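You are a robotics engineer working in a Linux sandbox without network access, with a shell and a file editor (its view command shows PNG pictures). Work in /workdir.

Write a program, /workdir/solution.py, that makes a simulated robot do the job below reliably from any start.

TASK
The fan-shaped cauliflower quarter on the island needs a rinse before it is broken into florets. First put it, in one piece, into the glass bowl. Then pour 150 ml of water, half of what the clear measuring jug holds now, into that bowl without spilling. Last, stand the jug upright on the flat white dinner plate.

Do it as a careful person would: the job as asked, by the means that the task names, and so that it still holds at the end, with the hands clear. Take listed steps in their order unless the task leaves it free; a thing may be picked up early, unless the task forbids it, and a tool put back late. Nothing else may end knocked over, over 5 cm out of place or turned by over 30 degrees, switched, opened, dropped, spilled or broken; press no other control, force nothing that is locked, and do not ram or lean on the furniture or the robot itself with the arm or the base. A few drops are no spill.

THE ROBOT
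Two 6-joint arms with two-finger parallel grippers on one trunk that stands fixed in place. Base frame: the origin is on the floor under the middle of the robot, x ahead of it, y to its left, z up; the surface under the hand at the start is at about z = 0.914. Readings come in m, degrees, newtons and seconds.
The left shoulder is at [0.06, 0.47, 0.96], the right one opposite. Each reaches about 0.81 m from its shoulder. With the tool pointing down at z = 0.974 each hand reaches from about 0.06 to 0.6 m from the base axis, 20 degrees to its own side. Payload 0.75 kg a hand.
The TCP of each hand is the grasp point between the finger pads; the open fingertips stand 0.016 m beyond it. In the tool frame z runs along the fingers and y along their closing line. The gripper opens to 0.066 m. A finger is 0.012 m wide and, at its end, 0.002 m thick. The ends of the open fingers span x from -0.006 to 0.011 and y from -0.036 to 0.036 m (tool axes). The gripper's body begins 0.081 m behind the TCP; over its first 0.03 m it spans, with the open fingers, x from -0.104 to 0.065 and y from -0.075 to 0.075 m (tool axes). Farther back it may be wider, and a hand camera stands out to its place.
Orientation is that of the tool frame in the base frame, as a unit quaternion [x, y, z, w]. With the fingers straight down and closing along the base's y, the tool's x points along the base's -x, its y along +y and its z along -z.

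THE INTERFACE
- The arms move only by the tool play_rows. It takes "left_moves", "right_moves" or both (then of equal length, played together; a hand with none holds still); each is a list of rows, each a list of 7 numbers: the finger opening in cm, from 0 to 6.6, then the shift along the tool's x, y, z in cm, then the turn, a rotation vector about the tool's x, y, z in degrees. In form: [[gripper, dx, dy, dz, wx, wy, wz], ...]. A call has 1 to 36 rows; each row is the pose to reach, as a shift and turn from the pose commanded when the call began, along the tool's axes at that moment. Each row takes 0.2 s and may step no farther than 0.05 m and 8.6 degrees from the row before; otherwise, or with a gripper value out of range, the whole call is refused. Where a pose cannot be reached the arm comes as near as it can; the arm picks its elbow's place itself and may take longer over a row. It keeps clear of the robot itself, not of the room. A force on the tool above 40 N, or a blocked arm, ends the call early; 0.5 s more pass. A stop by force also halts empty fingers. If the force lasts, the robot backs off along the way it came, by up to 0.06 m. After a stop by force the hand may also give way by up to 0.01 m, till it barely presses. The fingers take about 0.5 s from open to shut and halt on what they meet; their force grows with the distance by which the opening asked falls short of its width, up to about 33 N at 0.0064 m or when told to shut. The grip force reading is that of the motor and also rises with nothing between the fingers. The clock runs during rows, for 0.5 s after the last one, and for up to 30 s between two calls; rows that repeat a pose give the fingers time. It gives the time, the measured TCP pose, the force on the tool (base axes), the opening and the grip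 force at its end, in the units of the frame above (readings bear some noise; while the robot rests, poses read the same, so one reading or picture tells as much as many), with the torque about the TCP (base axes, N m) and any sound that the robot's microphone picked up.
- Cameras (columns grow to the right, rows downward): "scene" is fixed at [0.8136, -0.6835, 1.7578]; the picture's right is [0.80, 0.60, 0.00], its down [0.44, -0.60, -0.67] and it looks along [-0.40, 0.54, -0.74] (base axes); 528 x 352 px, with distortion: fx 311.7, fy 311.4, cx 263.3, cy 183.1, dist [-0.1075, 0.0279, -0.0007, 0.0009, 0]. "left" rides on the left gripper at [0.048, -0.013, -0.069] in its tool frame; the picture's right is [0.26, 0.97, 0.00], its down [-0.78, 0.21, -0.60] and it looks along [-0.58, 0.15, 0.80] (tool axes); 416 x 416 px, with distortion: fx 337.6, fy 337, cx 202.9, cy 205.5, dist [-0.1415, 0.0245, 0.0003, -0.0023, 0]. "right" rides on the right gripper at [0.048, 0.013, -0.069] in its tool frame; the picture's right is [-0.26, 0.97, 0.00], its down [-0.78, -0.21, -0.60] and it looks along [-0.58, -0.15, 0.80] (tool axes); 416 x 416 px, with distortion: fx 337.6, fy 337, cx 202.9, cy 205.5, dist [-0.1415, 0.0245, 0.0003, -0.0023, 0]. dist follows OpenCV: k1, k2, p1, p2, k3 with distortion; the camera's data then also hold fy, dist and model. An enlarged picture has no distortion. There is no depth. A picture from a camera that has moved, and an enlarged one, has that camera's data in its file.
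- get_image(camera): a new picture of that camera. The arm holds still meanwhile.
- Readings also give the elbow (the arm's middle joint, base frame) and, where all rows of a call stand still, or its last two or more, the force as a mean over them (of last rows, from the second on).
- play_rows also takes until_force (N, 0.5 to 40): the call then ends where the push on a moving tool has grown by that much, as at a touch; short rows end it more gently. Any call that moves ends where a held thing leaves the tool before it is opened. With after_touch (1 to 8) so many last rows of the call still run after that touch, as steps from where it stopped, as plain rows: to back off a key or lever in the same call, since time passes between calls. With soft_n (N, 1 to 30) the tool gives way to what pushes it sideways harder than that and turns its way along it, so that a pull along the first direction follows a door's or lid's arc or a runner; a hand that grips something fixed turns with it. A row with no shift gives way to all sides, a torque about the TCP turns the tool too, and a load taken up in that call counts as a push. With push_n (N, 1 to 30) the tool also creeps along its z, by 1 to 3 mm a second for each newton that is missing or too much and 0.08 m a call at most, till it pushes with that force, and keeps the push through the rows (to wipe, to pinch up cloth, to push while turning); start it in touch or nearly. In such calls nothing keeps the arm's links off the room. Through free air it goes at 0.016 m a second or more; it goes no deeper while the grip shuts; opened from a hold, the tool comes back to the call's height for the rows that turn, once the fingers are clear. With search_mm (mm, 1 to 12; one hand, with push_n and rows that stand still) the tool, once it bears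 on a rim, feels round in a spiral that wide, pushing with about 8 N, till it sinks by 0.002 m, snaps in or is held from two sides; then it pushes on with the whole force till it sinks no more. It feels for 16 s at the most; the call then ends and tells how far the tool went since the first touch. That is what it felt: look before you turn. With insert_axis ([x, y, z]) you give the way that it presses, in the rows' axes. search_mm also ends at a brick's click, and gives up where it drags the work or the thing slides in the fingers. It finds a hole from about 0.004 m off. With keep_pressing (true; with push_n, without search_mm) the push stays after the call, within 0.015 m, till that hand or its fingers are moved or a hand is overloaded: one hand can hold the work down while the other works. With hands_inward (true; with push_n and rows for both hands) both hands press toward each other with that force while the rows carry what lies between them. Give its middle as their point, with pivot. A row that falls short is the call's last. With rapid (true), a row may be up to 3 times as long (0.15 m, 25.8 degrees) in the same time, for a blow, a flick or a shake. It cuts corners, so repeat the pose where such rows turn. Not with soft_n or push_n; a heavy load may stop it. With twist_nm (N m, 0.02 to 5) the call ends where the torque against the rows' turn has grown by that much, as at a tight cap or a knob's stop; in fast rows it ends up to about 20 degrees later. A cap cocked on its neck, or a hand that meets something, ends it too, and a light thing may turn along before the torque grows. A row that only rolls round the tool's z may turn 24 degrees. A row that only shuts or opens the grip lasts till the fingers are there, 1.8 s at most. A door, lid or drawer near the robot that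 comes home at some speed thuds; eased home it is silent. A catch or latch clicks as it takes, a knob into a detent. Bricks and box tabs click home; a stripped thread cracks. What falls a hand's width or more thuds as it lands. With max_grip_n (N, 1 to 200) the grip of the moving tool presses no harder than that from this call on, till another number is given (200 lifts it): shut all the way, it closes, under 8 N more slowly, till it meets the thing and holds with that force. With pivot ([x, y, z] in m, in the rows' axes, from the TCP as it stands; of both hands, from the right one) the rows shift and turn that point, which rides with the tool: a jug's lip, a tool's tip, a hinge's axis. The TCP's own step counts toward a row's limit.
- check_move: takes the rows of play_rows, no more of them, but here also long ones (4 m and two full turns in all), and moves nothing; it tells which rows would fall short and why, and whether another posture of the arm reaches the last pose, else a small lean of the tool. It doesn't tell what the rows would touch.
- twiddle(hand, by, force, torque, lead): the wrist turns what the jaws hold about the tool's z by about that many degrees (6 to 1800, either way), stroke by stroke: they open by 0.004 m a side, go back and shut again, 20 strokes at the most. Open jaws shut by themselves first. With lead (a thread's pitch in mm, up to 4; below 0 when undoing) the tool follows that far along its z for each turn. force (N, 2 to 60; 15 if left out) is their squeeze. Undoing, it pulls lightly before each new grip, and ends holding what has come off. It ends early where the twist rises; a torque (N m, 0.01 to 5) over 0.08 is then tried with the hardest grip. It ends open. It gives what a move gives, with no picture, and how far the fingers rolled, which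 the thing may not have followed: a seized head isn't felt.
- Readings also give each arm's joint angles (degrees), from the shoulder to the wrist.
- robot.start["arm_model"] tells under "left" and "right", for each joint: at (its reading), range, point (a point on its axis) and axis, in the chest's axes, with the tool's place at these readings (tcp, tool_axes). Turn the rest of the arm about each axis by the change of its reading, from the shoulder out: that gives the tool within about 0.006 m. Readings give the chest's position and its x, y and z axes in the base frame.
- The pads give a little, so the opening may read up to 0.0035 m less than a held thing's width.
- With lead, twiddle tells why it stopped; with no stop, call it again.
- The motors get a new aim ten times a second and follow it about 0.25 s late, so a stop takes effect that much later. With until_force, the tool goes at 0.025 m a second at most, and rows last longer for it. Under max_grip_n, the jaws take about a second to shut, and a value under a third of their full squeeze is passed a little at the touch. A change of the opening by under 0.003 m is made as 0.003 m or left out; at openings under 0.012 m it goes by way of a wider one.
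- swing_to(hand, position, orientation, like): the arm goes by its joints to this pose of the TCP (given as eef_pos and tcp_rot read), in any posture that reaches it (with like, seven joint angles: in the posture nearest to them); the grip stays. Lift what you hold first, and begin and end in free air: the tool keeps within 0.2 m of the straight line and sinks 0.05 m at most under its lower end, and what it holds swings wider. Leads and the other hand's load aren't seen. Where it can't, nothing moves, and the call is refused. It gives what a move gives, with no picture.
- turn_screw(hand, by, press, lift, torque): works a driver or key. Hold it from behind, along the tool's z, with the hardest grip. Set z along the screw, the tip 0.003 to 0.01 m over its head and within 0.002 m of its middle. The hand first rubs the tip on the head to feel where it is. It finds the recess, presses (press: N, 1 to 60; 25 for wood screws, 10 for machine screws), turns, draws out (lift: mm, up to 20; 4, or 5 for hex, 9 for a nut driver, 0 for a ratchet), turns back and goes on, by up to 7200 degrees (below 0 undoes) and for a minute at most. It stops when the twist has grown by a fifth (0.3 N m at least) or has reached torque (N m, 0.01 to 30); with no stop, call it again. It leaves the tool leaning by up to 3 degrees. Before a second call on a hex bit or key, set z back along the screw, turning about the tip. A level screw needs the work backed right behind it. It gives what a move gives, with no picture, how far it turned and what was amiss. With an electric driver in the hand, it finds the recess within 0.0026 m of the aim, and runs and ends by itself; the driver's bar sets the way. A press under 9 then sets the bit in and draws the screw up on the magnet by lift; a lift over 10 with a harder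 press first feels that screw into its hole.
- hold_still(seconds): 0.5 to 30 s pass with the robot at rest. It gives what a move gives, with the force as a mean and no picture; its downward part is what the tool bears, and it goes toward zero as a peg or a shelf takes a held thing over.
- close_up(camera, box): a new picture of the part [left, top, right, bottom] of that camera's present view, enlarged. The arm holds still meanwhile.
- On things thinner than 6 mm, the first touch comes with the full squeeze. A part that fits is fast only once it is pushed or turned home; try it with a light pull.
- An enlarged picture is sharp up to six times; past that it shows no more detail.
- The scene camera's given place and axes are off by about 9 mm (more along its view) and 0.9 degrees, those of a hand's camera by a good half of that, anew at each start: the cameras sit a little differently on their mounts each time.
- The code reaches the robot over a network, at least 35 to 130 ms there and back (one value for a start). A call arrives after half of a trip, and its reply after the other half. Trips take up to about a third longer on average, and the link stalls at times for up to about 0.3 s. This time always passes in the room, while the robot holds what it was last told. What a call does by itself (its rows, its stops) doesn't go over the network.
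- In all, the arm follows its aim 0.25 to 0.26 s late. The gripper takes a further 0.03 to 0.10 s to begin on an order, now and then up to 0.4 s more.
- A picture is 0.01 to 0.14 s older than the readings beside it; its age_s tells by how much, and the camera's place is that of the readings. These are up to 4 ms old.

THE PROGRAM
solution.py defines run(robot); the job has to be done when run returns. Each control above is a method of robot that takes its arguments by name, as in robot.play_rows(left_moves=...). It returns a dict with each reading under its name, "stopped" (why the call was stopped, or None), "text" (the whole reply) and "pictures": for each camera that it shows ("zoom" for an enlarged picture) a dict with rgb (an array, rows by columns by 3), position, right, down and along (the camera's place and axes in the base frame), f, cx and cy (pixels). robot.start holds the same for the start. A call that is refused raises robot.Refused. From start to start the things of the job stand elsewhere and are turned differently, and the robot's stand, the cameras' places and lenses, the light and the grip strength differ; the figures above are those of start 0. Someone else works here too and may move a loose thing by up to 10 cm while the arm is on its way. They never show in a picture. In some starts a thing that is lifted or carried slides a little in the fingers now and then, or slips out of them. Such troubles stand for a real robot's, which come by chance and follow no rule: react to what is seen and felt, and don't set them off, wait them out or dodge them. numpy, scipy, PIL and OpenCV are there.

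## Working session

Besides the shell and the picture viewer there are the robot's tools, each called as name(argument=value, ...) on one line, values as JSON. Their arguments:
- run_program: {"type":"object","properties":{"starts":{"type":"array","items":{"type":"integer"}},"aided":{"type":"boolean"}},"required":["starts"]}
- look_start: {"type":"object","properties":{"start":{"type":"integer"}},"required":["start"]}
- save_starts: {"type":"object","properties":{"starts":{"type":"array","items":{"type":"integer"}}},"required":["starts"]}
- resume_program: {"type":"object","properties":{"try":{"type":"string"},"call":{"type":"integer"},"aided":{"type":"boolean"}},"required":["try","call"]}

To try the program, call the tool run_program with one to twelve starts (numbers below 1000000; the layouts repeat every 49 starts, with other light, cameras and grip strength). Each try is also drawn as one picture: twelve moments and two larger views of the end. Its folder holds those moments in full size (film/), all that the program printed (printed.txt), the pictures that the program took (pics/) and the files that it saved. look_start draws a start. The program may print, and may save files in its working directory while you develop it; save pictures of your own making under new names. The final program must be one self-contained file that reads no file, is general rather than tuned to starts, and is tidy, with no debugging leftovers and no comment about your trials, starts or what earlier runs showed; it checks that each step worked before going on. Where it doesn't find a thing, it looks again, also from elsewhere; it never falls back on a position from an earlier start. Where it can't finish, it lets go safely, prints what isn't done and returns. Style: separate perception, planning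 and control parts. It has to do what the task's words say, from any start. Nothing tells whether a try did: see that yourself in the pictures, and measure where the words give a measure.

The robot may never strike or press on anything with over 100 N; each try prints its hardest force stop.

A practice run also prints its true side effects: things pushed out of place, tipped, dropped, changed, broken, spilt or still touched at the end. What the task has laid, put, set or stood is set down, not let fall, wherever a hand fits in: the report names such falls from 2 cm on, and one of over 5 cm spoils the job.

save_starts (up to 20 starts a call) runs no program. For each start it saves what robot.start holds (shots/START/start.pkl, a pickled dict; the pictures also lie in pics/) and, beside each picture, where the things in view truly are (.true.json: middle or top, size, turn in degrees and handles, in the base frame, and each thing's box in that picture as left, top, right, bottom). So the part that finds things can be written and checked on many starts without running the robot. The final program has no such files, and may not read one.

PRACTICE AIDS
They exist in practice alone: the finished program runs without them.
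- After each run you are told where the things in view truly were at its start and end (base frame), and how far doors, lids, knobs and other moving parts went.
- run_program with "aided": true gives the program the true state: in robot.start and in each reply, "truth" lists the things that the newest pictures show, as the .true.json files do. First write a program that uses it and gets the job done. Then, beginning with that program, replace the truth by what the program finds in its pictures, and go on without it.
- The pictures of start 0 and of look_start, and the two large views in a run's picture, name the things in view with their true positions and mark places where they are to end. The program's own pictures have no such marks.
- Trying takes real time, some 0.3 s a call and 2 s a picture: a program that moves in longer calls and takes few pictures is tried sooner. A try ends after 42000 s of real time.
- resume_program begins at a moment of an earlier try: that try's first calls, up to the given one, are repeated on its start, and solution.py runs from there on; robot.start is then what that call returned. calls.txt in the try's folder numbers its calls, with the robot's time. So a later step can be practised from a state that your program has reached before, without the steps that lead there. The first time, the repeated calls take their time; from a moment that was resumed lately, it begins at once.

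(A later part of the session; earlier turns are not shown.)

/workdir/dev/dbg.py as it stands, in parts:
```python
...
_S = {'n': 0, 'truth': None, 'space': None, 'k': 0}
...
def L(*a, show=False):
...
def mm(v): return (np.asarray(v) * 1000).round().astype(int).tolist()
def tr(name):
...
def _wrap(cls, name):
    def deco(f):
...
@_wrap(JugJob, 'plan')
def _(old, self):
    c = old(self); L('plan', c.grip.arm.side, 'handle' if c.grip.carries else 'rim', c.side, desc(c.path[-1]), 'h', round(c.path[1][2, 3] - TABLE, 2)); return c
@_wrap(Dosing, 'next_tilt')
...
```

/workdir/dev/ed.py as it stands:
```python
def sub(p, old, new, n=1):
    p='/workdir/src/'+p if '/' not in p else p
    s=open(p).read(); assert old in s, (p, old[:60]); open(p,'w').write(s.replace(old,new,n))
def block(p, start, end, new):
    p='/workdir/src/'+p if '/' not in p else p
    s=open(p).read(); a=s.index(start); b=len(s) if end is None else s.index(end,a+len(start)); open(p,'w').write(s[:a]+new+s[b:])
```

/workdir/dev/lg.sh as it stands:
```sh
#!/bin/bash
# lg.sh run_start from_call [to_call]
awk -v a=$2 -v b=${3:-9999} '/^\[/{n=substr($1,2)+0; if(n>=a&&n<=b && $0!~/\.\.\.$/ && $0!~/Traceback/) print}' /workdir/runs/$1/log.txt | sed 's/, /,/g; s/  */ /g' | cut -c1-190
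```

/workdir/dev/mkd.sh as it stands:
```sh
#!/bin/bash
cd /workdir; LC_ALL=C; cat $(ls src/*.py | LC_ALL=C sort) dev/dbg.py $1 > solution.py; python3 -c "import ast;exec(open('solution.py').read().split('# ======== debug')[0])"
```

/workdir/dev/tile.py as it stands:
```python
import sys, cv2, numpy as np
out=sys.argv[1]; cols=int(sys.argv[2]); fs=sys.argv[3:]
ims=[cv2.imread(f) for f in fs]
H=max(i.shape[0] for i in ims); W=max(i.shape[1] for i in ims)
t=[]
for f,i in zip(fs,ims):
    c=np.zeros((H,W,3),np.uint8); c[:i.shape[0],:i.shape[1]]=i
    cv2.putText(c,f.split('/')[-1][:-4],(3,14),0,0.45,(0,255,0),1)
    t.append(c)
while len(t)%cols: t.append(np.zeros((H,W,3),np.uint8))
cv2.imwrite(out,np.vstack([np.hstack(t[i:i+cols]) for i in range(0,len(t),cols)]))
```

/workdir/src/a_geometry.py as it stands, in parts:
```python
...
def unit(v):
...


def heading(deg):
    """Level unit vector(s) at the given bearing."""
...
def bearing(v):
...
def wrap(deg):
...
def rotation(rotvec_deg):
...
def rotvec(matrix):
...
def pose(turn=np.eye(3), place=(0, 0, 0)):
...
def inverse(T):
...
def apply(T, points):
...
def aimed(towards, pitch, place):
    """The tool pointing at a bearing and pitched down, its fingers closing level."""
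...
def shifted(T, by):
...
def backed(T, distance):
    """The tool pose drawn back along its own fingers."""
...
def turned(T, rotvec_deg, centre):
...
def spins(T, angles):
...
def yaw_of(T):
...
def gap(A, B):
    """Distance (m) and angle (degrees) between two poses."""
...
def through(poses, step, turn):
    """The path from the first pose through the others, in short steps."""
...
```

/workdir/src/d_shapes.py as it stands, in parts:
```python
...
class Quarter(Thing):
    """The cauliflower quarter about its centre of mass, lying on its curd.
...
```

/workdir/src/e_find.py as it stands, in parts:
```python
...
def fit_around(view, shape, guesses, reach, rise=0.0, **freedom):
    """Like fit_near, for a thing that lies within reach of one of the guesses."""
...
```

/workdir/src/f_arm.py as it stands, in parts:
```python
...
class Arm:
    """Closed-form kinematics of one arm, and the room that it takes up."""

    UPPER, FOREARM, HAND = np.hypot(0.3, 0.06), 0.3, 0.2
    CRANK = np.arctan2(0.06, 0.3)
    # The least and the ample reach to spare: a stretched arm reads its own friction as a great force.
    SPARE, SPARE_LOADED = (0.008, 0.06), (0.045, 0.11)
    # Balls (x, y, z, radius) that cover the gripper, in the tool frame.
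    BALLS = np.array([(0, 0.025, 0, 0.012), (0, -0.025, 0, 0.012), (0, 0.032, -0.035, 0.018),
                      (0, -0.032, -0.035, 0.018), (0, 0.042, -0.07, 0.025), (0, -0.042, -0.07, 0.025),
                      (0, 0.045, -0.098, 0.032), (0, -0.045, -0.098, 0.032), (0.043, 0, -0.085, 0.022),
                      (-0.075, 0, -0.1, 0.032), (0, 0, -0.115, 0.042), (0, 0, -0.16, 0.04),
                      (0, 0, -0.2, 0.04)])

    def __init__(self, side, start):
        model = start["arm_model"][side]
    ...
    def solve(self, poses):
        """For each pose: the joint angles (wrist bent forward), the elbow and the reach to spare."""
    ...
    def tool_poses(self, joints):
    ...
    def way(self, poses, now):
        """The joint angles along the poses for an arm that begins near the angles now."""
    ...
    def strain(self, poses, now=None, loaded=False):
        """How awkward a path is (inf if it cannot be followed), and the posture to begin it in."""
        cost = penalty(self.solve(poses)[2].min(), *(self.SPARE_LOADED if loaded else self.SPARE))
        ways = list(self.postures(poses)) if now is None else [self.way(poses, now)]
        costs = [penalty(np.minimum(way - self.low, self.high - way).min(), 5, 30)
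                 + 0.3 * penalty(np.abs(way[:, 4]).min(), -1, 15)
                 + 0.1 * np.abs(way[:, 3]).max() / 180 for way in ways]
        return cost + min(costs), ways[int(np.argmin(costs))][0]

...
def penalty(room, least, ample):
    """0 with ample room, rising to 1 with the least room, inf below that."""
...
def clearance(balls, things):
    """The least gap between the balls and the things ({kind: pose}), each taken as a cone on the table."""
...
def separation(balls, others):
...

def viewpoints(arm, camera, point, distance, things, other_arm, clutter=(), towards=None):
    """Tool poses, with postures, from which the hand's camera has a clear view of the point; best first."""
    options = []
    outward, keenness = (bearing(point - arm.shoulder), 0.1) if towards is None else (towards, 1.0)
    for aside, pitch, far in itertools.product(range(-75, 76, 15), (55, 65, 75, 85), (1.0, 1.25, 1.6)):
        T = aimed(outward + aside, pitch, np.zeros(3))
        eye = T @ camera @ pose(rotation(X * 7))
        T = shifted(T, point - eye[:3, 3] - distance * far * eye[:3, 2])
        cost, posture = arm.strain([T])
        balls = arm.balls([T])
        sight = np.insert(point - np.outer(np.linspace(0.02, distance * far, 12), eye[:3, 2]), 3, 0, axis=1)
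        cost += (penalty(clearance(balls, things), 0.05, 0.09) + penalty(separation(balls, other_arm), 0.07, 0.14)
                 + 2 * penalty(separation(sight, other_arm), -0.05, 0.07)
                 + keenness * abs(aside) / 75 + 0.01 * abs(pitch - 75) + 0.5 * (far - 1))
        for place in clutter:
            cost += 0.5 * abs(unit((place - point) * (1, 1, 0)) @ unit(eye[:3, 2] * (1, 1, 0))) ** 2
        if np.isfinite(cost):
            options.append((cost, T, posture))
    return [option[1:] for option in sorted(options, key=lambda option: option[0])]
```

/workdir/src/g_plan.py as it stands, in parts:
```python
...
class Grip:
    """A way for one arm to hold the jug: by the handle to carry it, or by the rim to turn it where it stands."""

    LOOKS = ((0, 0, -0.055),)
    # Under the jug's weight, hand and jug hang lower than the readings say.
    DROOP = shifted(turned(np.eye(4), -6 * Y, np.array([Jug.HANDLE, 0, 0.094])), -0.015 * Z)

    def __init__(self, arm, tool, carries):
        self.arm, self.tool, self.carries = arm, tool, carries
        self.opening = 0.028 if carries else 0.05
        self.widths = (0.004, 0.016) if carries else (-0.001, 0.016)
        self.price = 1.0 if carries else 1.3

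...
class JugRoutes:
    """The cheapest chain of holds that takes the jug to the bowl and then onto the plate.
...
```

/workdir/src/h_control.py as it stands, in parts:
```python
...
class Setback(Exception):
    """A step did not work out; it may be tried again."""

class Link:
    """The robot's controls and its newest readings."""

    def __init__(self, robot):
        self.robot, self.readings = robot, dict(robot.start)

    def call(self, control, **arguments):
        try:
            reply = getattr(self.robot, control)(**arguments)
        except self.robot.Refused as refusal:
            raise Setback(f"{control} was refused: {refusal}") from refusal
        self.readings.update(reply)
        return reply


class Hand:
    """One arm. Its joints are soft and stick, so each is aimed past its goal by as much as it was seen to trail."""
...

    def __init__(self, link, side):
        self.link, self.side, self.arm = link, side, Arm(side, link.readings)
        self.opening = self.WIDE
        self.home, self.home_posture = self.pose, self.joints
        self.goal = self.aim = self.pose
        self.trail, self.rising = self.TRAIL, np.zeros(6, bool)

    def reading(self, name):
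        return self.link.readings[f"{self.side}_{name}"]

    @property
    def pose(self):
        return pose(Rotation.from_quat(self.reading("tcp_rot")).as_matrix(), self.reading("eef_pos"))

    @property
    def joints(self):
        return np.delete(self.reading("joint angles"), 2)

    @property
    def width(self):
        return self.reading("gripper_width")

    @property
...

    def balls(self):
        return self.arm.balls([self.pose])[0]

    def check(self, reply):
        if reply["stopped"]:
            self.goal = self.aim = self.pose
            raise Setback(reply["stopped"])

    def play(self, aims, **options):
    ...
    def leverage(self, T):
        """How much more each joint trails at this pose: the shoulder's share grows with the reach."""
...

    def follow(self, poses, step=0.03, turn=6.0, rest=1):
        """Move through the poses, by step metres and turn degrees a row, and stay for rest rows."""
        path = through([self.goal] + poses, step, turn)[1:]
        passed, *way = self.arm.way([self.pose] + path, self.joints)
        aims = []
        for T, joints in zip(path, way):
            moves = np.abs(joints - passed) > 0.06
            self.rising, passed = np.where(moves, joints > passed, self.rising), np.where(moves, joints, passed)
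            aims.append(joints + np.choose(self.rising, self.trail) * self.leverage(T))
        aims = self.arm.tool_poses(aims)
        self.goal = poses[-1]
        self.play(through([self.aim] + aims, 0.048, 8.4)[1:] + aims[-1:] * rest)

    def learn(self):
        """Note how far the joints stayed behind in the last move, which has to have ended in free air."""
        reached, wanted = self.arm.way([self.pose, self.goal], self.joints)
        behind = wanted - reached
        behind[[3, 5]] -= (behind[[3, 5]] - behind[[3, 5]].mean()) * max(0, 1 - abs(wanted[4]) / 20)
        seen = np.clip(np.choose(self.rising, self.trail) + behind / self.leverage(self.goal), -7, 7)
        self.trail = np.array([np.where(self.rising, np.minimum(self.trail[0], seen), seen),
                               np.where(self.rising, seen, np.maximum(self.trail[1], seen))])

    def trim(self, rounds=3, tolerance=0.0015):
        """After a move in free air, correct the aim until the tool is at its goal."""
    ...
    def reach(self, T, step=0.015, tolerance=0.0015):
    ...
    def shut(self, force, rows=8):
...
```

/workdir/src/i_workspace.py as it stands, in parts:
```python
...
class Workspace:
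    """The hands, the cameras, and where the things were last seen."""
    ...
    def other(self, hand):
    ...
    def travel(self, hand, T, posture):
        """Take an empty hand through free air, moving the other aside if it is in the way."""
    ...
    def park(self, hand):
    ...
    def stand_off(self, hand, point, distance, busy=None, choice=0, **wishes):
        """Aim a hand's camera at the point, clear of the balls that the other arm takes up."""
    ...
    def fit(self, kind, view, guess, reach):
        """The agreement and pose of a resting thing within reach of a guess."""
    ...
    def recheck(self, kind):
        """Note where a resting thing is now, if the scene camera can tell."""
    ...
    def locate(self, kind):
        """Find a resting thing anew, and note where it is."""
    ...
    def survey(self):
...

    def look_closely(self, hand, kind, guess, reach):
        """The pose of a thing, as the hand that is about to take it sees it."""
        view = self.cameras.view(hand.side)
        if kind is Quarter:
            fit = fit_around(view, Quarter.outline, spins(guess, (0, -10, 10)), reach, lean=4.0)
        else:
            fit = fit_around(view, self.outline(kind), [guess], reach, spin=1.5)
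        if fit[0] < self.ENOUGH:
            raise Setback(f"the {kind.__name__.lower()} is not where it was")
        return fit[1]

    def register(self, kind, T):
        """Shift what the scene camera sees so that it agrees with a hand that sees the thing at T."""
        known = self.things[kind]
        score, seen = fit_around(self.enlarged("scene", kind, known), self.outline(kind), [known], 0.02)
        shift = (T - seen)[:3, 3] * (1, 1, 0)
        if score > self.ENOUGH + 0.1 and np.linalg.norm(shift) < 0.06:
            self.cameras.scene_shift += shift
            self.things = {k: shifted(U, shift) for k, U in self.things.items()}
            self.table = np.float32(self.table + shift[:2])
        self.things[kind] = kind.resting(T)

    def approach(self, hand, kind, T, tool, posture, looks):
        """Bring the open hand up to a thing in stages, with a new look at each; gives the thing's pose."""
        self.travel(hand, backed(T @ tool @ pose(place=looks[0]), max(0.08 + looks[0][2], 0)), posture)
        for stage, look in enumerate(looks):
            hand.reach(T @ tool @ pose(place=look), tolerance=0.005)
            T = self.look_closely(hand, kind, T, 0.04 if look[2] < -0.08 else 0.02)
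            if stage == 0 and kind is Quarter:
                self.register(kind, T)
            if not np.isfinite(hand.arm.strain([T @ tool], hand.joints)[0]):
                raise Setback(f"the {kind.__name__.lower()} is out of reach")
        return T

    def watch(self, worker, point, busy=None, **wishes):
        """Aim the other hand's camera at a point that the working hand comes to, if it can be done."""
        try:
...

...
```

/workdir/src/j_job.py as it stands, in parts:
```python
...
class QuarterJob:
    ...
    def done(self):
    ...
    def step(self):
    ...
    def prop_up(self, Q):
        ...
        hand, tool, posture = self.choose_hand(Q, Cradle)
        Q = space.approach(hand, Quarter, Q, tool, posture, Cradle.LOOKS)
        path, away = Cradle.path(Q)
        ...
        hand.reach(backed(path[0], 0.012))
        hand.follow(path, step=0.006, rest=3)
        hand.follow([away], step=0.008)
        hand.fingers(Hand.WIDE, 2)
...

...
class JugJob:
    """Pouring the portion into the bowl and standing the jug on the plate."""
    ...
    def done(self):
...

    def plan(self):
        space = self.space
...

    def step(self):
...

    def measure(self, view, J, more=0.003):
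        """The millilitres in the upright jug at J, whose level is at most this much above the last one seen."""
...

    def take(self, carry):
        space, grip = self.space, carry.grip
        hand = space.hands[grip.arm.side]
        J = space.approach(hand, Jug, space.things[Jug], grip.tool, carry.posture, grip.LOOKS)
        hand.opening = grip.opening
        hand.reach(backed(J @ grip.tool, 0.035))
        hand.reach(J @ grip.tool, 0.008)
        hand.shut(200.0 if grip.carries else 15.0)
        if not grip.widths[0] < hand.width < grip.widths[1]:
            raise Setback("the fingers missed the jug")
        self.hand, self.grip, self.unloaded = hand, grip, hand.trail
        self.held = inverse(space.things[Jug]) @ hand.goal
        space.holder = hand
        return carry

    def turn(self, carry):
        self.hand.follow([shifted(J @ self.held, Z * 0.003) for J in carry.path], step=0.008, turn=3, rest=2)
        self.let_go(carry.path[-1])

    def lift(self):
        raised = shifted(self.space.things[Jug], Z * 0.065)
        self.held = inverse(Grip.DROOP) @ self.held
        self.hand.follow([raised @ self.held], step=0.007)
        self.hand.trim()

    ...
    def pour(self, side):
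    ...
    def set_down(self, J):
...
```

```bash
cd /workdir; cat > /tmp/e.py <<'EOF'
exec(open('/workdir/dev/ed.py').read())
sub('f_arm.py', '''        cost = penalty(self.solve(poses)[2].min(), *(self.SPARE_LOADED if loaded else self.SPARE))
''', '''        spare = self.solve(poses)[2].min()
        cost = 2.2 * penalty(spare, 0.012, self.EASY_SPARE) if loaded else penalty(spare, 0.008, 0.06)
''')
sub('f_arm.py', '''    # The least and the ample reach to spare: a stretched arm reads its own friction as a great force.
    SPARE, SPARE_LOADED = (0.008, 0.06), (0.045, 0.11)
''', '''    # With less reach to spare than this, a loaded arm may read its own friction as a great force.
    EASY_SPARE = 0.1
''')
sub('h_control.py', '''class Link:''', '''class Halt(Setback):
    """The robot ended a move early."""


class Link:''')
sub('h_control.py', '''            raise Setback(reply["stopped"])''', '''            raise Halt(reply["stopped"])''')
sub('h_control.py', '''
    def __init__(self, link, side):''', '''    JUG_TRAIL = np.array([(0, -2.0, -0.5, 0, 0, 0), (0, -1.0, -0.35, 0, 0, 0)])

    def __init__(self, link, side):''')
block('h_control.py', '    def follow(', '    def learn(', '''    def aims(self, path):
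        """What to command so that the tool passes through the path."""
        passed, *way = self.arm.way([self.pose] + path, self.joints)
        aims = []
        for T, joints in zip(path, way):
            moves = np.abs(joints - passed) > 0.06
            self.rising, passed = np.where(moves, joints > passed, self.rising), np.where(moves, joints, passed)
            aims.append(joints + np.choose(self.rising, self.trail) * self.leverage(T))
        return through([self.aim] + self.arm.tool_poses(aims), 0.048, 8.4)[1:]

    def follow(self, poses, step=0.03, turn=6.0, rest=1):
        """Move through the poses, by step metres and turn degrees a row, and stay for rest rows.

        A stretched arm is halted now and then by its own friction, and goes on from where it is.
        """
        path = through([self.goal] + poses, step, turn)[1:]
        for left in reversed(range(6)):
            aims, self.goal = self.aims(path), poses[-1]
            try:
                return self.play(aims + aims[-1:] * rest)
            except Halt as halt:
                if not (left and "force" in str(halt) and self.stretched):
                    raise
            path = path[int(np.argmin([np.dot(gap(T, self.pose), (1, 0.002)) for T in path])):]

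''')
sub('h_control.py', '''    def balls(self):''', '''    @property
    def stretched(self):
        return self.arm.solve([self.pose])[2][0] < Arm.EASY_SPARE

    def balls(self):''')
sub('j_job.py', '''        self.held = inverse(Grip.DROOP) @ self.held
''', '''        self.held = inverse(Grip.DROOP) @ self.held
        self.hand.trail = self.unloaded + Hand.JUG_TRAIL
''')
sub('j_job.py', '''        hand.follow(path, step=0.006, rest=3)
''', '''        hand.follow(path, step=0.006, rest=2)
        hand.trim(tolerance=0.004)
''')
EOF
python3 /tmp/e.py; python3 dev/t_routes.py 0; cat > dev/x3.py <<'EOF'
def run(robot):
    _S['truth'] = robot.start.get('truth')
    try:
        space = Workspace(robot); space.survey(); job = JugJob(space)
        for _ in range(6):
            job.step()
            if job.done(): break
    except Exception: L(_tb.format_exc()); L(_tb.format_exc().strip().split('\n')[-1][:150], show=True)
EOF
dev/mkd.sh dev/x3.py
```

```text
0 3.8 rrim-133 lP-135 l-148 r180 1s | 1 4.6 lrim141 r-165 lP-120 l-150 r-165 1s | 2 4.9 rrim-69 rrim-159 lP-135 l-135 r180 1s | 3 3.5 rrim-169 lP-135 l-150 r165 1s | 4 2.7 rP-60 r-60 1s | 5 4.1 rrim-148 lP-150 l-163 r165 1s | 6 2.5 lP-135 l-150 r180 1s | 7 3.5 rrim-157 lP-135 l-150 r165 1s | 8 4.5 rrim128 r165 lP-135 l-150 r180 1s | 9 3.2 r180 lP-135 l-150 r180 1s | 10 5.1 rrim-39 r-120 lP-135 l-150 r-165 1s | 11 3.0 rP165 r150 1s | 12 4.9 rrim-50 rrim-155 lP-135 l-150 r165 1s | 13 2.9 lP-135 l-135 r-165 1s | 14 5.4 rrim-162 lP-135 l-150 r180 1s | 15 3.2 r177 lP-135 l-150 r-165 1s | 16 5.2 rrim-67 rrim-157 lP-135 l-150 r180 1s | 17 3.8 lrim-128 lP-120 l-165 r-165 1s | 18 4.2 r-120 lP-135 l-150 r180 1s | 19 3.9 rrim149 lP-135 l-150 r180 1s | 20 3.6 rrim159 rP165^ r165 1s | 21 3.7 r-120 lP-135 l-147 r-165 1s | 22 2.2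 lP-135 l-150 r-165 1s | 23 4.0 rP-60 r-60 1s | 24 2.6 lP-135 l-165 r-165 1s | 25 2.9 rrim150 lP-135 l-150 r-165 1s | 26 3.5 rrim165 lP-135 l-150 r165 1s | 27 4.0 rrim165 lP-135 l-150 r-165 1s | 28 3.3 r180 lP-150 l180 r165 1s | 29 3.2 r149 lP-135 l-150 r165 1s | 30 2.2 lP-120 l-165 r-165 1s | 31 4.6 rrim-143 lP-135 l-150 r180 1s | 32 4.7 lrim94 lrim154 lP-135 l-146 r-165 1s | 33 3.5 lrim-124 lP-120 l-139 r-165 1s | 34 5.1 rrim-49 r-120 lP-135 l-135 r-165 1s | 35 4.2 r-135 lP-135 l-150 r165 1s | 36 2.7 lP-120 l-136 r180 1s | 37 3.2 r165 lP-135 l-150 r180 1s | 38 3.8 lrim-108 lP-120 l-165 r-165 1s | 39 3.5 rrim-135 lP-120 l-135 r-165 1s | 40 2.2 lP-150 l-150 r165 1s | 41 6.0 rrim135 r180 lP-135 l-165 r180 1s | 42 3.8 r-120 lP-120 l-150 r180 1s | 43 3.6 r-165 lP-135 l-165 r-165 1s | 44 2.2 lP-135 l-135 r180 1s | 45 4.1 rrim79 rrim169 lP-135 l-135 r-165 1s | 46 3.5 lrim-135 lP-135 l-150 r-165 1s | 47 2.5 lP-135 l-168 r180 1s | 48 5.0 lrim-57 lrim-132 lP-135 l-150 r180 1s | 
```

run_program(starts=[22,3,4], aided=true)

```text
start 22: the program ran to its end; ended at 27 s after 21 calls; force stops 0; side effects: none; picture: runs/025_start22/film.png
truly, at the start (base frame, m): cored cauliflower quarter middle [0.556, 0.381, 0.976], turned -90.0 degrees; glass bowl middle [0.509, 0.215, 0.961], turned -90.0 degrees; measuring jug middle [0.427, -0.035, 0.986], turned 170.0 degrees; dinner plate middle [0.46, -0.27, 0.926], turned -90.0 degrees; cauliflower leaf middle [0.519, 0.335, 0.943], turned -90.0 degrees; cauliflower floret middle [0.537, 0.347, 0.954], turned -90.0 degrees; cauliflower floret middle [0.519, 0.366, 0.943], turned -90.0 degrees; cauliflower floret middle [0.515, 0.406, 0.947], turned -90.0 degrees; cauliflower floret middle [0.53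, 0.431, 0.968], turned -90.0 degrees; cauliflower floret middle [0.585, 0.363, 0.968], turned -90.0 degrees; cauliflower floret middle [0.575, 0.379, 0.942], turned -90.0 degrees
truly, at the end (base frame, m): cored cauliflower quarter middle [0.556, 0.381, 0.976], turned -90.0 degrees; glass bowl middle [0.509, 0.215, 0.961], turned -90.0 degrees; measuring jug middle [0.427, -0.035, 0.986], turned 170.0 degrees; dinner plate middle [0.46, -0.27, 0.926], turned -90.0 degrees; cauliflower floret middle [0.537, 0.347, 0.954], turned -90.0 degrees; cauliflower floret middle [0.519, 0.366, 0.943], turned -90.0 degrees; cauliflower floret middle [0.585, 0.363, 0.968], turned -90.0 degrees
[21] step SETBACK the jug is not where it was
[21] <run_path>.Setback: the jug is not where it was

start 3: the program ran to its end; ended at 25 s after 20 calls; force stops 0; side effects: none; picture: runs/025_start3/film.png
truly, at the start (base frame, m): cored cauliflower quarter middle [0.456, 0.281, 0.976], turned -90.0 degrees; glass bowl middle [0.409, 0.115, 0.961], turned -90.0 degrees; measuring jug middle [0.354, -0.115, 0.986], turned -64.0 degrees; dinner plate middle [0.36, -0.37, 0.926], turned -90.0 degrees; cauliflower floret middle [0.43, 0.331, 0.968], turned -90.0 degrees; cauliflower floret middle [0.415, 0.306, 0.947], turned -90.0 degrees; cauliflower floret middle [0.419, 0.266, 0.943], turned -90.0 degrees; cauliflower floret middle [0.437, 0.247, 0.954], turned -90.0 degrees; cauliflower floret middle [0.475, 0.279, 0.942], turned -90.0 degrees; cauliflower floret middle [0.485, 0.263, 0.968], turned -90.0 degrees
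truly, at the end (base frame, m): cored cauliflower quarter middle [0.456, 0.281, 0.976], turned -90.0 degrees; glass bowl middle [0.409, 0.115, 0.961], turned -90.0 degrees; measuring jug middle [0.354, -0.115, 0.986], turned -64.0 degrees; dinner plate middle [0.36, -0.37, 0.926], turned -90.0 degrees; cauliflower floret middle [0.43, 0.331, 0.968], turned -90.0 degrees; cauliflower floret middle [0.415, 0.306, 0.947], turned -90.0 degrees; cauliflower floret middle [0.419, 0.266, 0.943], turned -90.0 degrees; cauliflower floret middle [0.437, 0.247, 0.954], turned -90.0 degrees; cauliflower floret middle [0.475, 0.279, 0.942], turned -90.0 degrees; cauliflower floret middle [0.485, 0.263, 0.968], turned -90.0 degrees; cauliflower leaf middle [0.419, 0.235, 0.943], turned -90.0 degrees; pale leaf rib middle [0.782, -0.193, 0.998], turned -90.0 degrees; round chopping block middle [0.75, -0.251, 0.953], turned -90.0 degrees; cauliflower core middle [0.788, -0.298, 1.02], turned -90.0 degrees
[20] step SETBACK the jug is not where it was
[20] <run_path>.Setback: the jug is not where it was

start 4: the program ran to its end; ended at 27 s after 20 calls; force stops 0; side effects: jug is still touched; picture: runs/025_start4/film.png
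truly, at the start (base frame, m): cored cauliflower quarter middle [0.456, 0.281, 0.976], turned -90.0 degrees; glass bowl middle [0.369, 0.095, 0.961], turned 97.0 degrees; measuring jug middle [0.356, -0.133, 0.986], turned -92.0 degrees; dinner plate middle [0.36, -0.37, 0.926], turned -90.0 degrees; cauliflower floret middle [0.43, 0.331, 0.968], turned -90.0 degrees; cauliflower floret middle [0.415, 0.306, 0.947], turned -90.0 degrees; cauliflower floret middle [0.419, 0.266, 0.943], turned -90.0 degrees; cauliflower floret middle [0.437, 0.247, 0.954], turned -90.0 degrees; cauliflower floret middle [0.485, 0.263, 0.968], turned -90.0 degrees
truly, at the end (base frame, m): cored cauliflower quarter middle [0.456, 0.281, 0.976], turned -90.0 degrees; glass bowl middle [0.369, 0.095, 0.961], turned 97.0 degrees; measuring jug middle [0.366, -0.134, 0.987], turned -84.0 degrees; dinner plate middle [0.36, -0.37, 0.926], turned -90.0 degrees; cauliflower floret middle [0.43, 0.331, 0.968], turned -90.0 degrees; cauliflower floret middle [0.415, 0.306, 0.947], turned -90.0 degrees; cauliflower floret middle [0.419, 0.266, 0.943], turned -90.0 degrees; cauliflower floret middle [0.437, 0.247, 0.954], turned -90.0 degrees; cauliflower floret middle [0.475, 0.279, 0.942], turned -90.0 degrees; cauliflower floret middle [0.485, 0.263, 0.968], turned -90.0 degrees; cauliflower leaf middle [0.419, 0.235, 0.943], turned -90.0 degrees; cauliflower crumb middle [0.742, -0.202, 0.996], turned -90.0 degrees
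[20] step SETBACK the jug is not where it was
[20] <run_path>.Setback: the jug is not where it was
```

```bash
cd /workdir; for s in 22 3 4; do dev/lg.sh 025_start$s 8 | grep -v '^\[.*File'; done; python3 dev/tile.py view/a.png 3 $(for s in 22 3 4; do ls runs/025_start$s/o*.jpg | tail -3; done)
```

```text
[8] fit 008s Jug 0.71 [0.451,-0.037,0.916] yaw 168 tilt 0.2 d [6,-2,2] [-0.3,0.2,168.2]
[9] fit 009s Block 0.79 [0.864,-0.157,0.921] yaw -0 tilt 0.3 d [4,-7,7] [0.2,-0.2,-0.3]
[9] survey ok t=0 ([0.427,-0.035,0.986],170.0,0,0.914)
[10] fit 010s Bowl 0.71 [0.526,0.21,0.919] yaw -0 tilt 0.2 d [0,0,5] [-0.1,-0.1,-0.1]
[11] fit 011s Plate 0.85 [0.474,-0.274,0.922] yaw -0 tilt 0.4 d [0,0,8] [-0.3,0.1,-0.3]
[12] fit 012s Jug 0.70 [0.451,-0.037,0.916] yaw 168 tilt 0.2 d [0,0,2] [-0.2,-0.1,0.1]
[12] plan left handle 225 [0.376,0.06,0.966] yaw -135 tilt 0.0 h 0.07
[15] fit 015l Jug 0.61 [0.431,-0.056,0.929] yaw 174 tilt 2.7 d [-21,-19,15] [-2.2,1.6,6.2]
[16] fit 016s Jug 0.70 [0.451,-0.036,0.915] yaw 168 tilt 0.2 d [-1,1,1] [-0.2,-0.2,0.0]
[17] fit 017l Jug 0.75 [0.431,-0.058,0.928] yaw 172 tilt 2.5 d [0,-2,-1] [0.1,-0.2,-2.3]
[17] level 017l 0.48 43.7 mm 323 ml
[17] plan left handle 225 [0.356,0.04,0.966] yaw -135 tilt 0.0 h 0.07
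[21] fit 021l Jug 0.33 [0.455,-0.104,0.933] yaw 175 tilt 2.6 d [25,-47,19] [-1.2,2.3,0.2]
[21] take SETBACK the jug is not where it was
[21] step SETBACK the jug is not where it was
[21] <run_path>.Setback: the jug is not where it was
[8] fit 008s Jug 0.67 [0.348,-0.093,0.913] yaw -63 tilt 0.4 d [3,2,-1] [0.4,0.1,-63.1]
[9] fit 009s Block 0.81 [0.756,-0.248,0.918] yaw -0 tilt 0.1 d [6,-8,4] [0.1,-0.0,-0.2]
[9] survey ok t=0 ([0.354,-0.115,0.986],-64.0,0,0.914)
[10] fit 010s Bowl 0.74 [0.415,0.119,0.92] yaw -0 tilt 0.6 d [0,0,6] [0.6,0.2,-0.3]
[11] fit 011s Plate 0.88 [0.365,-0.366,0.917] yaw -0 tilt 0.2 d [0,0,3] [0.2,0.1,-0.2]
[12] fit 012s Jug 0.68 [0.348,-0.093,0.913] yaw -63 tilt 0.4 d [0,0,-1] [0.4,-0.2,0.0]
[12] plan right rim None [0.348,-0.093,0.914] yaw -153 tilt 0.0 h 0.0
[15] fit 015r Jug 0.62 [0.336,-0.098,0.913] yaw -58 tilt 1.9 d [-12,-5,-1] [0.5,1.9,5.6]
[16] fit 016s Jug 0.68 [0.348,-0.093,0.913] yaw -63 tilt 0.4 d [0,0,-1] [0.3,-0.2,-0.1]
[17] fit 017r Jug 0.75 [0.339,-0.095,0.913] yaw -58 tilt 1.4 d [3,2,0] [0.5,-0.8,-0.1]
[17] level 017r 0.54 38.6 mm 281 ml
[17] plan right rim None [0.336,-0.098,0.914] yaw -163 tilt 0.0 h 0.0
[20] fit 020r Jug 0.22 [0.35,-0.095,0.917] yaw -58 tilt 1.8 d [14,3,3] [1.6,-0.9,-0.1]
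[20] take SETBACK the jug is not where it was
[20] step SETBACK the jug is not where it was
[20] <run_path>.Setback: the jug is not where it was
[8] fit 008s Jug 0.71 [0.392,-0.104,0.91] yaw -92 tilt 1.2 d [2,1,-4] [1.0,-1.0,-91.7]
[9] fit 009s Block 0.92 [0.775,-0.239,0.931] yaw -0 tilt 1.0 d [-15,-4,17] [0.2,-1.0,-0.2]
[9] survey ok t=0 ([0.356,-0.133,0.986],-92.0,0,0.914)
[10] fit 010s Bowl 0.79 [0.396,0.105,0.921] yaw 0 tilt 1.0 d [0,0,7] [0.1,-1.0,0.2]
[11] fit 011s Plate 0.73 [0.387,-0.36,0.924] yaw 0 tilt 0.8 d [0,0,10] [0.3,-0.7,0.1]
[12] fit 012s Jug 0.71 [0.392,-0.104,0.909] yaw -92 tilt 1.3 d [0,0,-5] [-0.1,-1.3,0.0]
[12] plan right rim None [0.392,-0.104,0.914] yaw -167 tilt 0.0 h 0.0
[15] fit 015r Jug 0.55 [0.361,-0.099,0.921] yaw -97 tilt 3.2 d [-31,4,7] [3.1,0.7,-5.1]
[16] fit 016s Jug 0.68 [0.392,-0.104,0.909] yaw -92 tilt 1.2 d [0,0,-5] [-0.2,-1.1,-0.3]
[17] fit 017r Jug 0.66 [0.361,-0.098,0.922] yaw -97 tilt 3.5 d [0,1,0] [0.3,-0.2,-0.1]
[17] level 017r 0.53 40.6 mm 298 ml
[17] plan right handle 300 [0.472,-0.074,0.966] yaw -60 tilt 0.0 h 0.07
[20] fit 020r Jug 0.27 [0.371,-0.101,0.92] yaw -96 tilt 6.4 d [10,-2,6] [4.9,4.0,0.5]
[20] take SETBACK the jug is not where it was
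[20] step SETBACK the jug is not where it was
[20] <run_path>.Setback: the jug is not where it was
```

View /workdir/view/a.png

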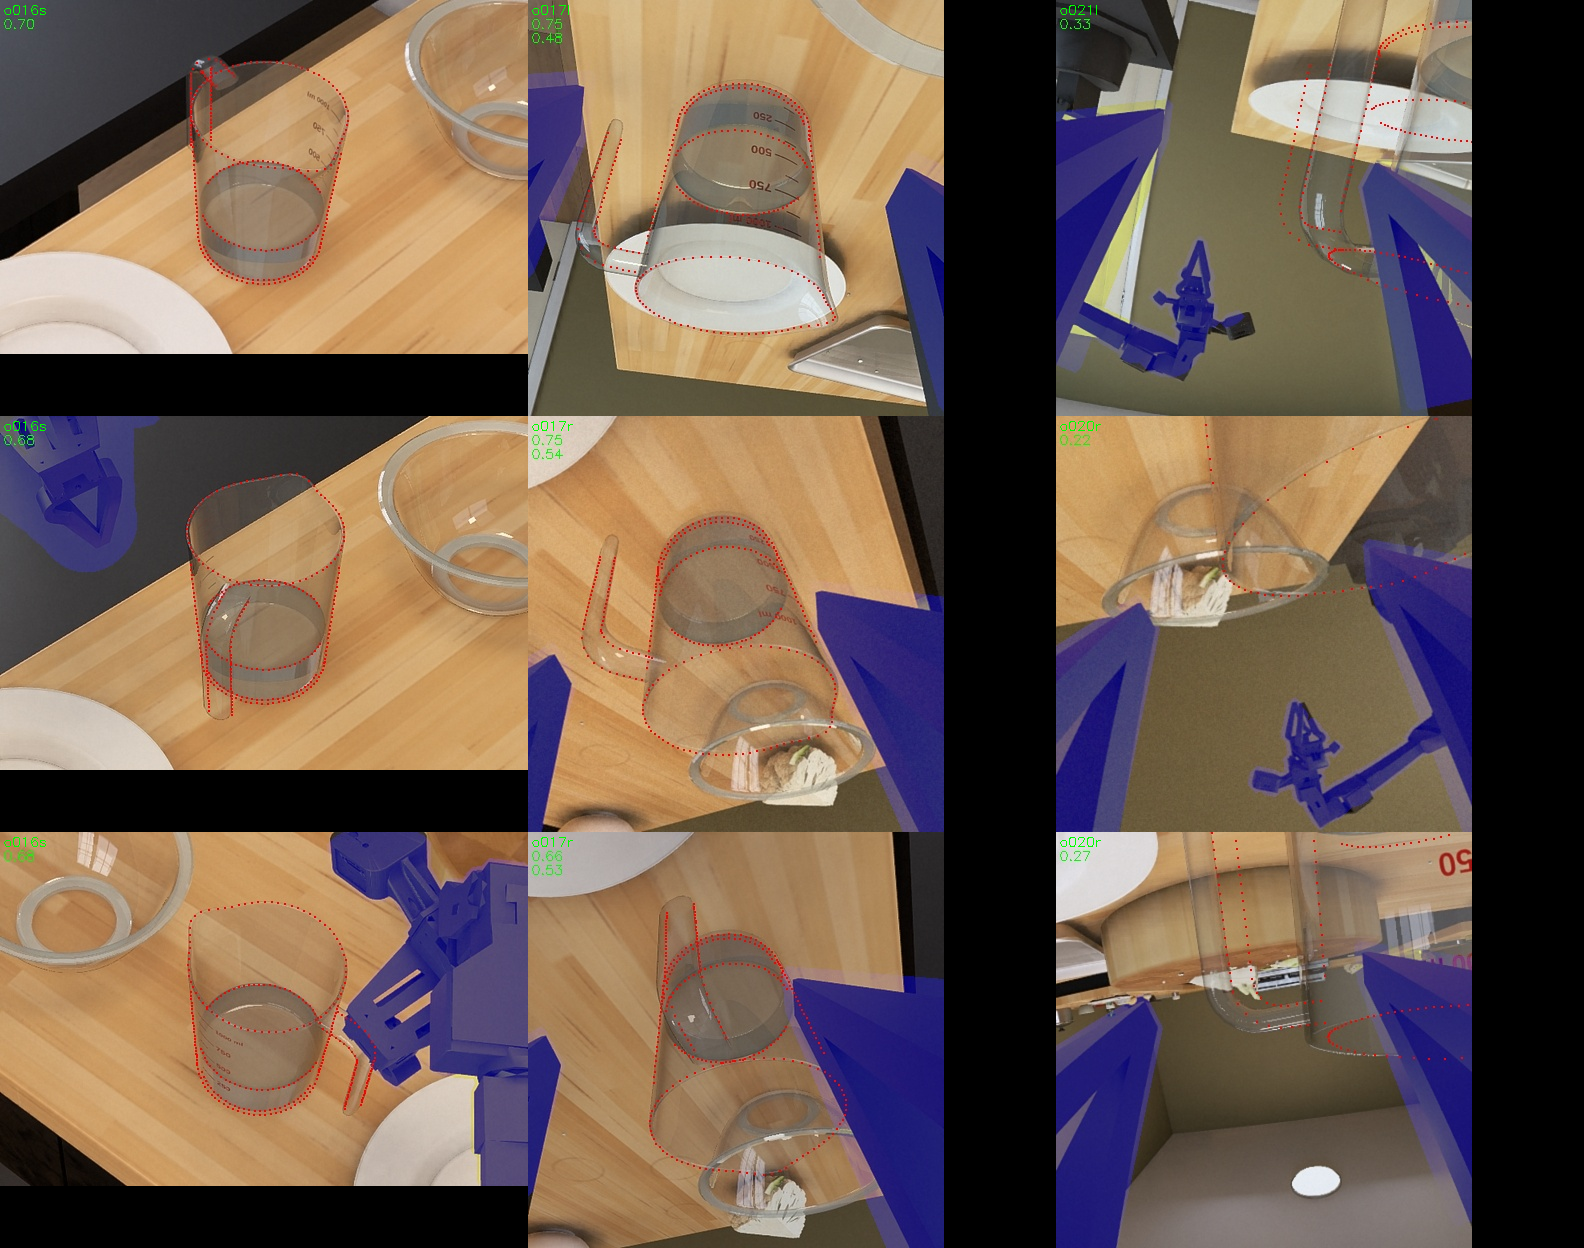

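```bash
cd /workdir
cat > /tmp/e.py <<'EOF'
exec(open('/workdir/dev/ed.py').read())
block('f_arm.py', 'def viewpoints(', None, '''def viewpoints(arm, camera, point, distance, things, other_arm, clutter=(), like=None):
    """Tool poses, with postures, from which the hand's camera has a clear view of the point; best first.

    Views along which the clutter lies are avoided, and postures near the one to be like are favoured.
    """
    options, outward = [], bearing(point - arm.shoulder)
    for aside, pitch, far in itertools.product(range(-90, 91, 15), (55, 65, 75, 85), (1.0, 1.25, 1.6)):
        T = aimed(outward + aside, pitch, np.zeros(3))
        eye = T @ camera @ pose(rotation(X * 7))
        T = shifted(T, point - eye[:3, 3] - distance * far * eye[:3, 2])
        cost, posture = arm.strain([T], like)
        balls = arm.balls([T])
        sight = np.insert(point - np.outer(np.linspace(0.02, distance * far, 12), eye[:3, 2]), 3, 0, axis=1)
        cost += (penalty(clearance(balls, things), 0.035, 0.07) + penalty(separation(balls, other_arm), 0.07, 0.14)
                 + 2 * penalty(separation(sight, other_arm), -0.05, 0.07) + 0.5 * (far - 1))
        if like is None:
            cost += 0.1 * abs(aside) / 75 + 0.01 * abs(pitch - 75)
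        else:
            cost += 0.01 * gap(T, arm.tool_poses([like])[0])[1] + 0.001 * np.abs(posture - like).sum()
        for place in clutter:
            cost += 0.5 * abs(unit((place - point) * (1, 1, 0)) @ unit(eye[:3, 2] * (1, 1, 0))) ** 2
        if np.isfinite(cost):
            options.append((cost, T, posture))
    return [option[1:] for option in sorted(options, key=lambda option: option[0])]


''')
sub('g_plan.py', '''    LOOKS = ((0, 0, -0.055),)
    # Under''', '''    # Under''')
block('i_workspace.py', '    def look_closely(', '    def register(', '''    def look_closely(self, hand, guess, reach):
        """The pose of the quarter, as the hand that is about to take it sees it."""
        view = self.cameras.view(hand.side)
        score, Q = fit_around(view, Quarter.outline, spins(guess, (0, -10, 10)), reach, lean=4.0)
        if score < self.ENOUGH:
            raise Setback("the quarter is not where it was")
        return Q

''')
block('i_workspace.py', '    def approach(', '    def watch(', '''    def approach(self, hand, Q, tool, posture, looks):
        """Bring the open hand up to the quarter in stages, with a new look at each; gives the quarter's pose."""
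        self.travel(hand, Q @ tool @ pose(place=looks[0]), posture)
        for stage, look in enumerate(looks):
            hand.reach(Q @ tool @ pose(place=look), tolerance=0.005)
            Q = self.look_closely(hand, Q, 0.02 if stage else 0.04)
            if stage == 0:
                self.register(Quarter, Q)
            if not np.isfinite(hand.arm.strain([Q @ tool], hand.joints)[0]):
                raise Setback("the quarter is out of reach")
        return Q

''')
sub('j_job.py', 'space.approach(hand, Quarter, Q,', 'space.approach(hand, Q,', 2)
block('j_job.py', '    def plan(self):', '    def measure(', '''    def plan(self, grip=None, now=None):
        """The next Carry, in this grip and from this posture if they are given."""
        space = self.space
        chain = JugRoutes(self.grips, space.things, space.table, self.last_rest).chain(not self.poured, grip, now)
        if chain is None:
            raise Setback("no way was found to move the jug")
        return chain[0]

    def step(self):
        space = self.space
        for kind in (Bowl, Plate, Jug):
            self.last_rest = space.locate(kind)
        carry = self.take(self.plan())
        if not carry.grip.carries:
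            return self.turn(carry)
        self.lift()
        while carry.side is not None:
            self.carry(carry.path[1:])
            self.pour(carry.side)
            space.things[Jug] = self.hand.goal @ inverse(self.held)
            space.recheck(Plate)
            carry = self.plan(self.grip, self.hand.joints)
        self.carry(carry.path[1:-1])
        self.set_down(carry.path[-1])

    def inspect(self, hand, carry):
        """Look at the jug with the hand that is to take it; gives the pose in which the hand takes it.

        The jug is known to stand upright, so its seeming lean and turn are the error of the wrist's readings.
        """
        space = self.space
        known = space.things[Jug]
        space.stand_off(hand, apply(known, (0.025, 0, 0.07)), 0.22, like=carry.posture)
        view = space.cameras.view(hand.side)
        score, seen = space.fit(Jug, view, known, 0.05)
        skew = rotvec(seen @ inverse(known))
        if score < space.ENOUGH + 0.1 or np.linalg.norm(skew) > 14:
            raise Setback("the jug is not where it was")
        if self.dosing is None:
            self.measure(view, seen, 0.025)
        J = turned(seen, -skew, hand.pose[:3, 3])
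        space.register(Jug, J)
        return pose(seen[:3, :3] @ carry.grip.tool[:3, :3], apply(J, carry.grip.tool[:3, 3]))

''')
block('j_job.py', '    def take(', '    def turn(', '''    def take(self, carry):
        space, grip = self.space, carry.grip
        hand = space.hands[grip.arm.side]
        space.park(space.other(hand))
        tool = self.inspect(hand, carry)
        self.last_rest = space.things[Jug]
        carry = self.plan(grip, carry.posture)
        hand.opening = grip.opening
        space.travel(hand, backed(tool, 0.075), hand.arm.way([backed(tool, 0.075)], carry.posture)[0])
        hand.reach(backed(tool, 0.035))
        hand.reach(tool, 0.008)
        hand.shut(200.0 if grip.carries else 15.0)
        if not grip.widths[0] < hand.width < grip.widths[1]:
            raise Setback("the fingers missed the jug")
        self.hand, self.grip, self.unloaded = hand, grip, hand.trail
        self.held = inverse(space.things[Jug]) @ tool
        space.holder = hand
        return carry

''')
sub('/workdir/dev/dbg.py', '''def _(old, self):
    c = old(self);''', '''def _(old, self, *a):
    c = old(self, *a);''')
EOF
python3 /tmp/e.py; cat >> dev/dbg.py <<'EOF'
@_wrap(JugJob, 'inspect')
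def _(old, self, hand, carry):
    r = old(self, hand, carry); t = tr('jug')
    if t: L('  inspect err', mm((self.space.things[Jug][:3, 3] - t[0] + .012 * heading(t[1]))[:2]), round(wrap(yaw_of(self.space.things[Jug]) - t[1])), 'from', mm(apply(inverse(r), hand.pose[:3, 3])), round(gap(r, hand.pose)[1]), t)
    return r
EOF
dev/mkd.sh dev/x3.py
```

```text
(no output)
```

run_program(starts=[22,3,4], aided=true)

```text
start 22: the program ran to its end; ended at 19 s after 15 calls; force stops 0; side effects: none; picture: runs/026_start22/film.png
truly, at the start (base frame, m): cored cauliflower quarter middle [0.556, 0.381, 0.976], turned -90.0 degrees; glass bowl middle [0.509, 0.215, 0.961], turned -90.0 degrees; measuring jug middle [0.427, -0.035, 0.986], turned 170.0 degrees; dinner plate middle [0.46, -0.27, 0.926], turned -90.0 degrees; cauliflower leaf middle [0.519, 0.335, 0.943], turned -90.0 degrees; cauliflower floret middle [0.537, 0.347, 0.954], turned -90.0 degrees; cauliflower floret middle [0.519, 0.366, 0.943], turned -90.0 degrees; cauliflower floret middle [0.515, 0.406, 0.947], turned -90.0 degrees; cauliflower floret middle [0.53, 0.431, 0.968], turned -90.0 degrees; cauliflower floret middle [0.585, 0.363, 0.968], turned -90.0 degrees; cauliflower floret middle [0.575, 0.379, 0.942], turned -90.0 degrees
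truly, at the end (base frame, m): cored cauliflower quarter middle [0.556, 0.381, 0.976], turned -90.0 degrees; glass bowl middle [0.509, 0.215, 0.961], turned -90.0 degrees; measuring jug middle [0.427, -0.035, 0.986], turned 170.0 degrees; dinner plate middle [0.46, -0.27, 0.926], turned -90.0 degrees; cauliflower floret middle [0.537, 0.347, 0.954], turned -90.0 degrees; cauliflower floret middle [0.519, 0.366, 0.943], turned -90.0 degrees; cauliflower floret middle [0.585, 0.363, 0.968], turned -90.0 degrees; cauliflower floret middle [0.515, 0.406, 0.947], turned -90.0 degrees; cauliflower floret middle [0.575, 0.379, 0.942], turned -90.0 degrees; cauliflower floret middle [0.53, 0.431, 0.968], turned -90.0 degrees
[15] step SETBACK the jug is not where it was
[15] <run_path>.Setback: the jug is not where it was

start 3: the program ran to its end; ended at 18 s after 15 calls; force stops 0; side effects: none; picture: runs/026_start3/film.png
truly, at the start (base frame, m): cored cauliflower quarter middle [0.456, 0.281, 0.976], turned -90.0 degrees; glass bowl middle [0.409, 0.115, 0.961], turned -90.0 degrees; measuring jug middle [0.354, -0.115, 0.986], turned -64.0 degrees; dinner plate middle [0.36, -0.37, 0.926], turned -90.0 degrees; cauliflower floret middle [0.43, 0.331, 0.968], turned -90.0 degrees; cauliflower floret middle [0.415, 0.306, 0.947], turned -90.0 degrees; cauliflower floret middle [0.419, 0.266, 0.943], turned -90.0 degrees; cauliflower floret middle [0.437, 0.247, 0.954], turned -90.0 degrees; cauliflower floret middle [0.475, 0.279, 0.942], turned -90.0 degrees; cauliflower floret middle [0.485, 0.263, 0.968], turned -90.0 degrees
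truly, at the end (base frame, m): cored cauliflower quarter middle [0.456, 0.281, 0.976], turned -90.0 degrees; glass bowl middle [0.409, 0.115, 0.961], turned -90.0 degrees; measuring jug middle [0.354, -0.115, 0.986], turned -64.0 degrees; dinner plate middle [0.36, -0.37, 0.926], turned -90.0 degrees; cauliflower floret middle [0.43, 0.331, 0.968], turned -90.0 degrees; cauliflower floret middle [0.415, 0.306, 0.947], turned -90.0 degrees; cauliflower floret middle [0.419, 0.266, 0.943], turned -90.0 degrees; cauliflower floret middle [0.437, 0.247, 0.954], turned -90.0 degrees; cauliflower floret middle [0.475, 0.279, 0.942], turned -90.0 degrees; cauliflower floret middle [0.485, 0.263, 0.968], turned -90.0 degrees; cauliflower leaf middle [0.419, 0.235, 0.943], turned -90.0 degrees; round chopping block middle [0.75, -0.251, 0.953], turned -90.0 degrees
[15] step SETBACK the jug is not where it was
[15] <run_path>.Setback: the jug is not where it was

start 4: the program ran to its end; ended at 19 s after 15 calls; force stops 0; side effects: none; picture: runs/026_start4/film.png
truly, at the start (base frame, m): cored cauliflower quarter middle [0.456, 0.281, 0.976], turned -90.0 degrees; glass bowl middle [0.369, 0.095, 0.961], turned 97.0 degrees; measuring jug middle [0.356, -0.133, 0.986], turned -92.0 degrees; dinner plate middle [0.36, -0.37, 0.926], turned -90.0 degrees; cauliflower floret middle [0.43, 0.331, 0.968], turned -90.0 degrees; cauliflower floret middle [0.415, 0.306, 0.947], turned -90.0 degrees; cauliflower floret middle [0.419, 0.266, 0.943], turned -90.0 degrees; cauliflower floret middle [0.437, 0.247, 0.954], turned -90.0 degrees; cauliflower floret middle [0.485, 0.263, 0.968], turned -90.0 degrees
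truly, at the end (base frame, m): cored cauliflower quarter middle [0.456, 0.281, 0.976], turned -90.0 degrees; glass bowl middle [0.369, 0.095, 0.961], turned 97.0 degrees; measuring jug middle [0.356, -0.133, 0.986], turned -92.0 degrees; dinner plate middle [0.36, -0.37, 0.926], turned -90.0 degrees; cauliflower floret middle [0.43, 0.331, 0.968], turned -90.0 degrees; cauliflower floret middle [0.415, 0.306, 0.947], turned -90.0 degrees; cauliflower floret middle [0.419, 0.266, 0.943], turned -90.0 degrees; cauliflower floret middle [0.437, 0.247, 0.954], turned -90.0 degrees; cauliflower floret middle [0.475, 0.279, 0.942], turned -90.0 degrees; cauliflower floret middle [0.485, 0.263, 0.968], turned -90.0 degrees; cauliflower leaf middle [0.419, 0.235, 0.943], turned -90.0 degrees; round chopping block middle [0.75, -0.251, 0.953], turned -90.0 degrees; pale leaf rib middle [0.782, -0.193, 0.998], turned -90.0 degrees; cauliflower core middle [0.788, -0.298, 1.02], turned -90.0 degrees
[15] step SETBACK the jug is not where it was
[15] <run_path>.Setback: the jug is not where it was
```

```bash
cd /workdir; for s in 22 3 4; do dev/lg.sh 026_start$s 12 | grep -v '^\[.*File' | head -4; done; python3 dev/tile.py view/a.png 3 $(for s in 22 3 4; do ls runs/026_start$s/o*.jpg | tail -1; done)
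```

```text
[12] fit 012s Jug 0.70 [0.451,-0.037,0.916] yaw 168 tilt 0.2 d [0,0,2] [-0.2,-0.1,0.1]
[12] plan left handle 225 [0.376,0.06,0.966] yaw -135 tilt 0.0 h 0.07
[15] fit 015l Jug 0.60 [0.44,-0.044,0.924] yaw -18 tilt 3.2 d [-11,-6,10] [3.0,3.9,173.9]
[15] take SETBACK the jug is not where it was
[12] fit 012s Jug 0.68 [0.348,-0.093,0.913] yaw -63 tilt 0.4 d [1,0,-1] [0.4,-0.2,0.0]
[12] plan right rim None [0.348,-0.093,0.914] yaw -153 tilt 0.0 h 0.0
[15] fit 015r Jug 0.50 [0.345,-0.089,0.904] yaw 33 tilt 2.9 d [-3,4,-10] [0.6,3.3,96.1]
[15] take SETBACK the jug is not where it was
[12] fit 012s Jug 0.71 [0.392,-0.104,0.909] yaw -92 tilt 1.3 d [0,0,-5] [-0.1,-1.3,0.0]
[12] plan right rim None [0.392,-0.104,0.914] yaw -167 tilt 0.0 h 0.0
[15] fit 015r Jug 0.61 [0.362,-0.109,0.926] yaw 61 tilt 3.1 d [-30,-6,12] [2.9,-3.2,152.8]
[15] take SETBACK the jug is not where it was
```

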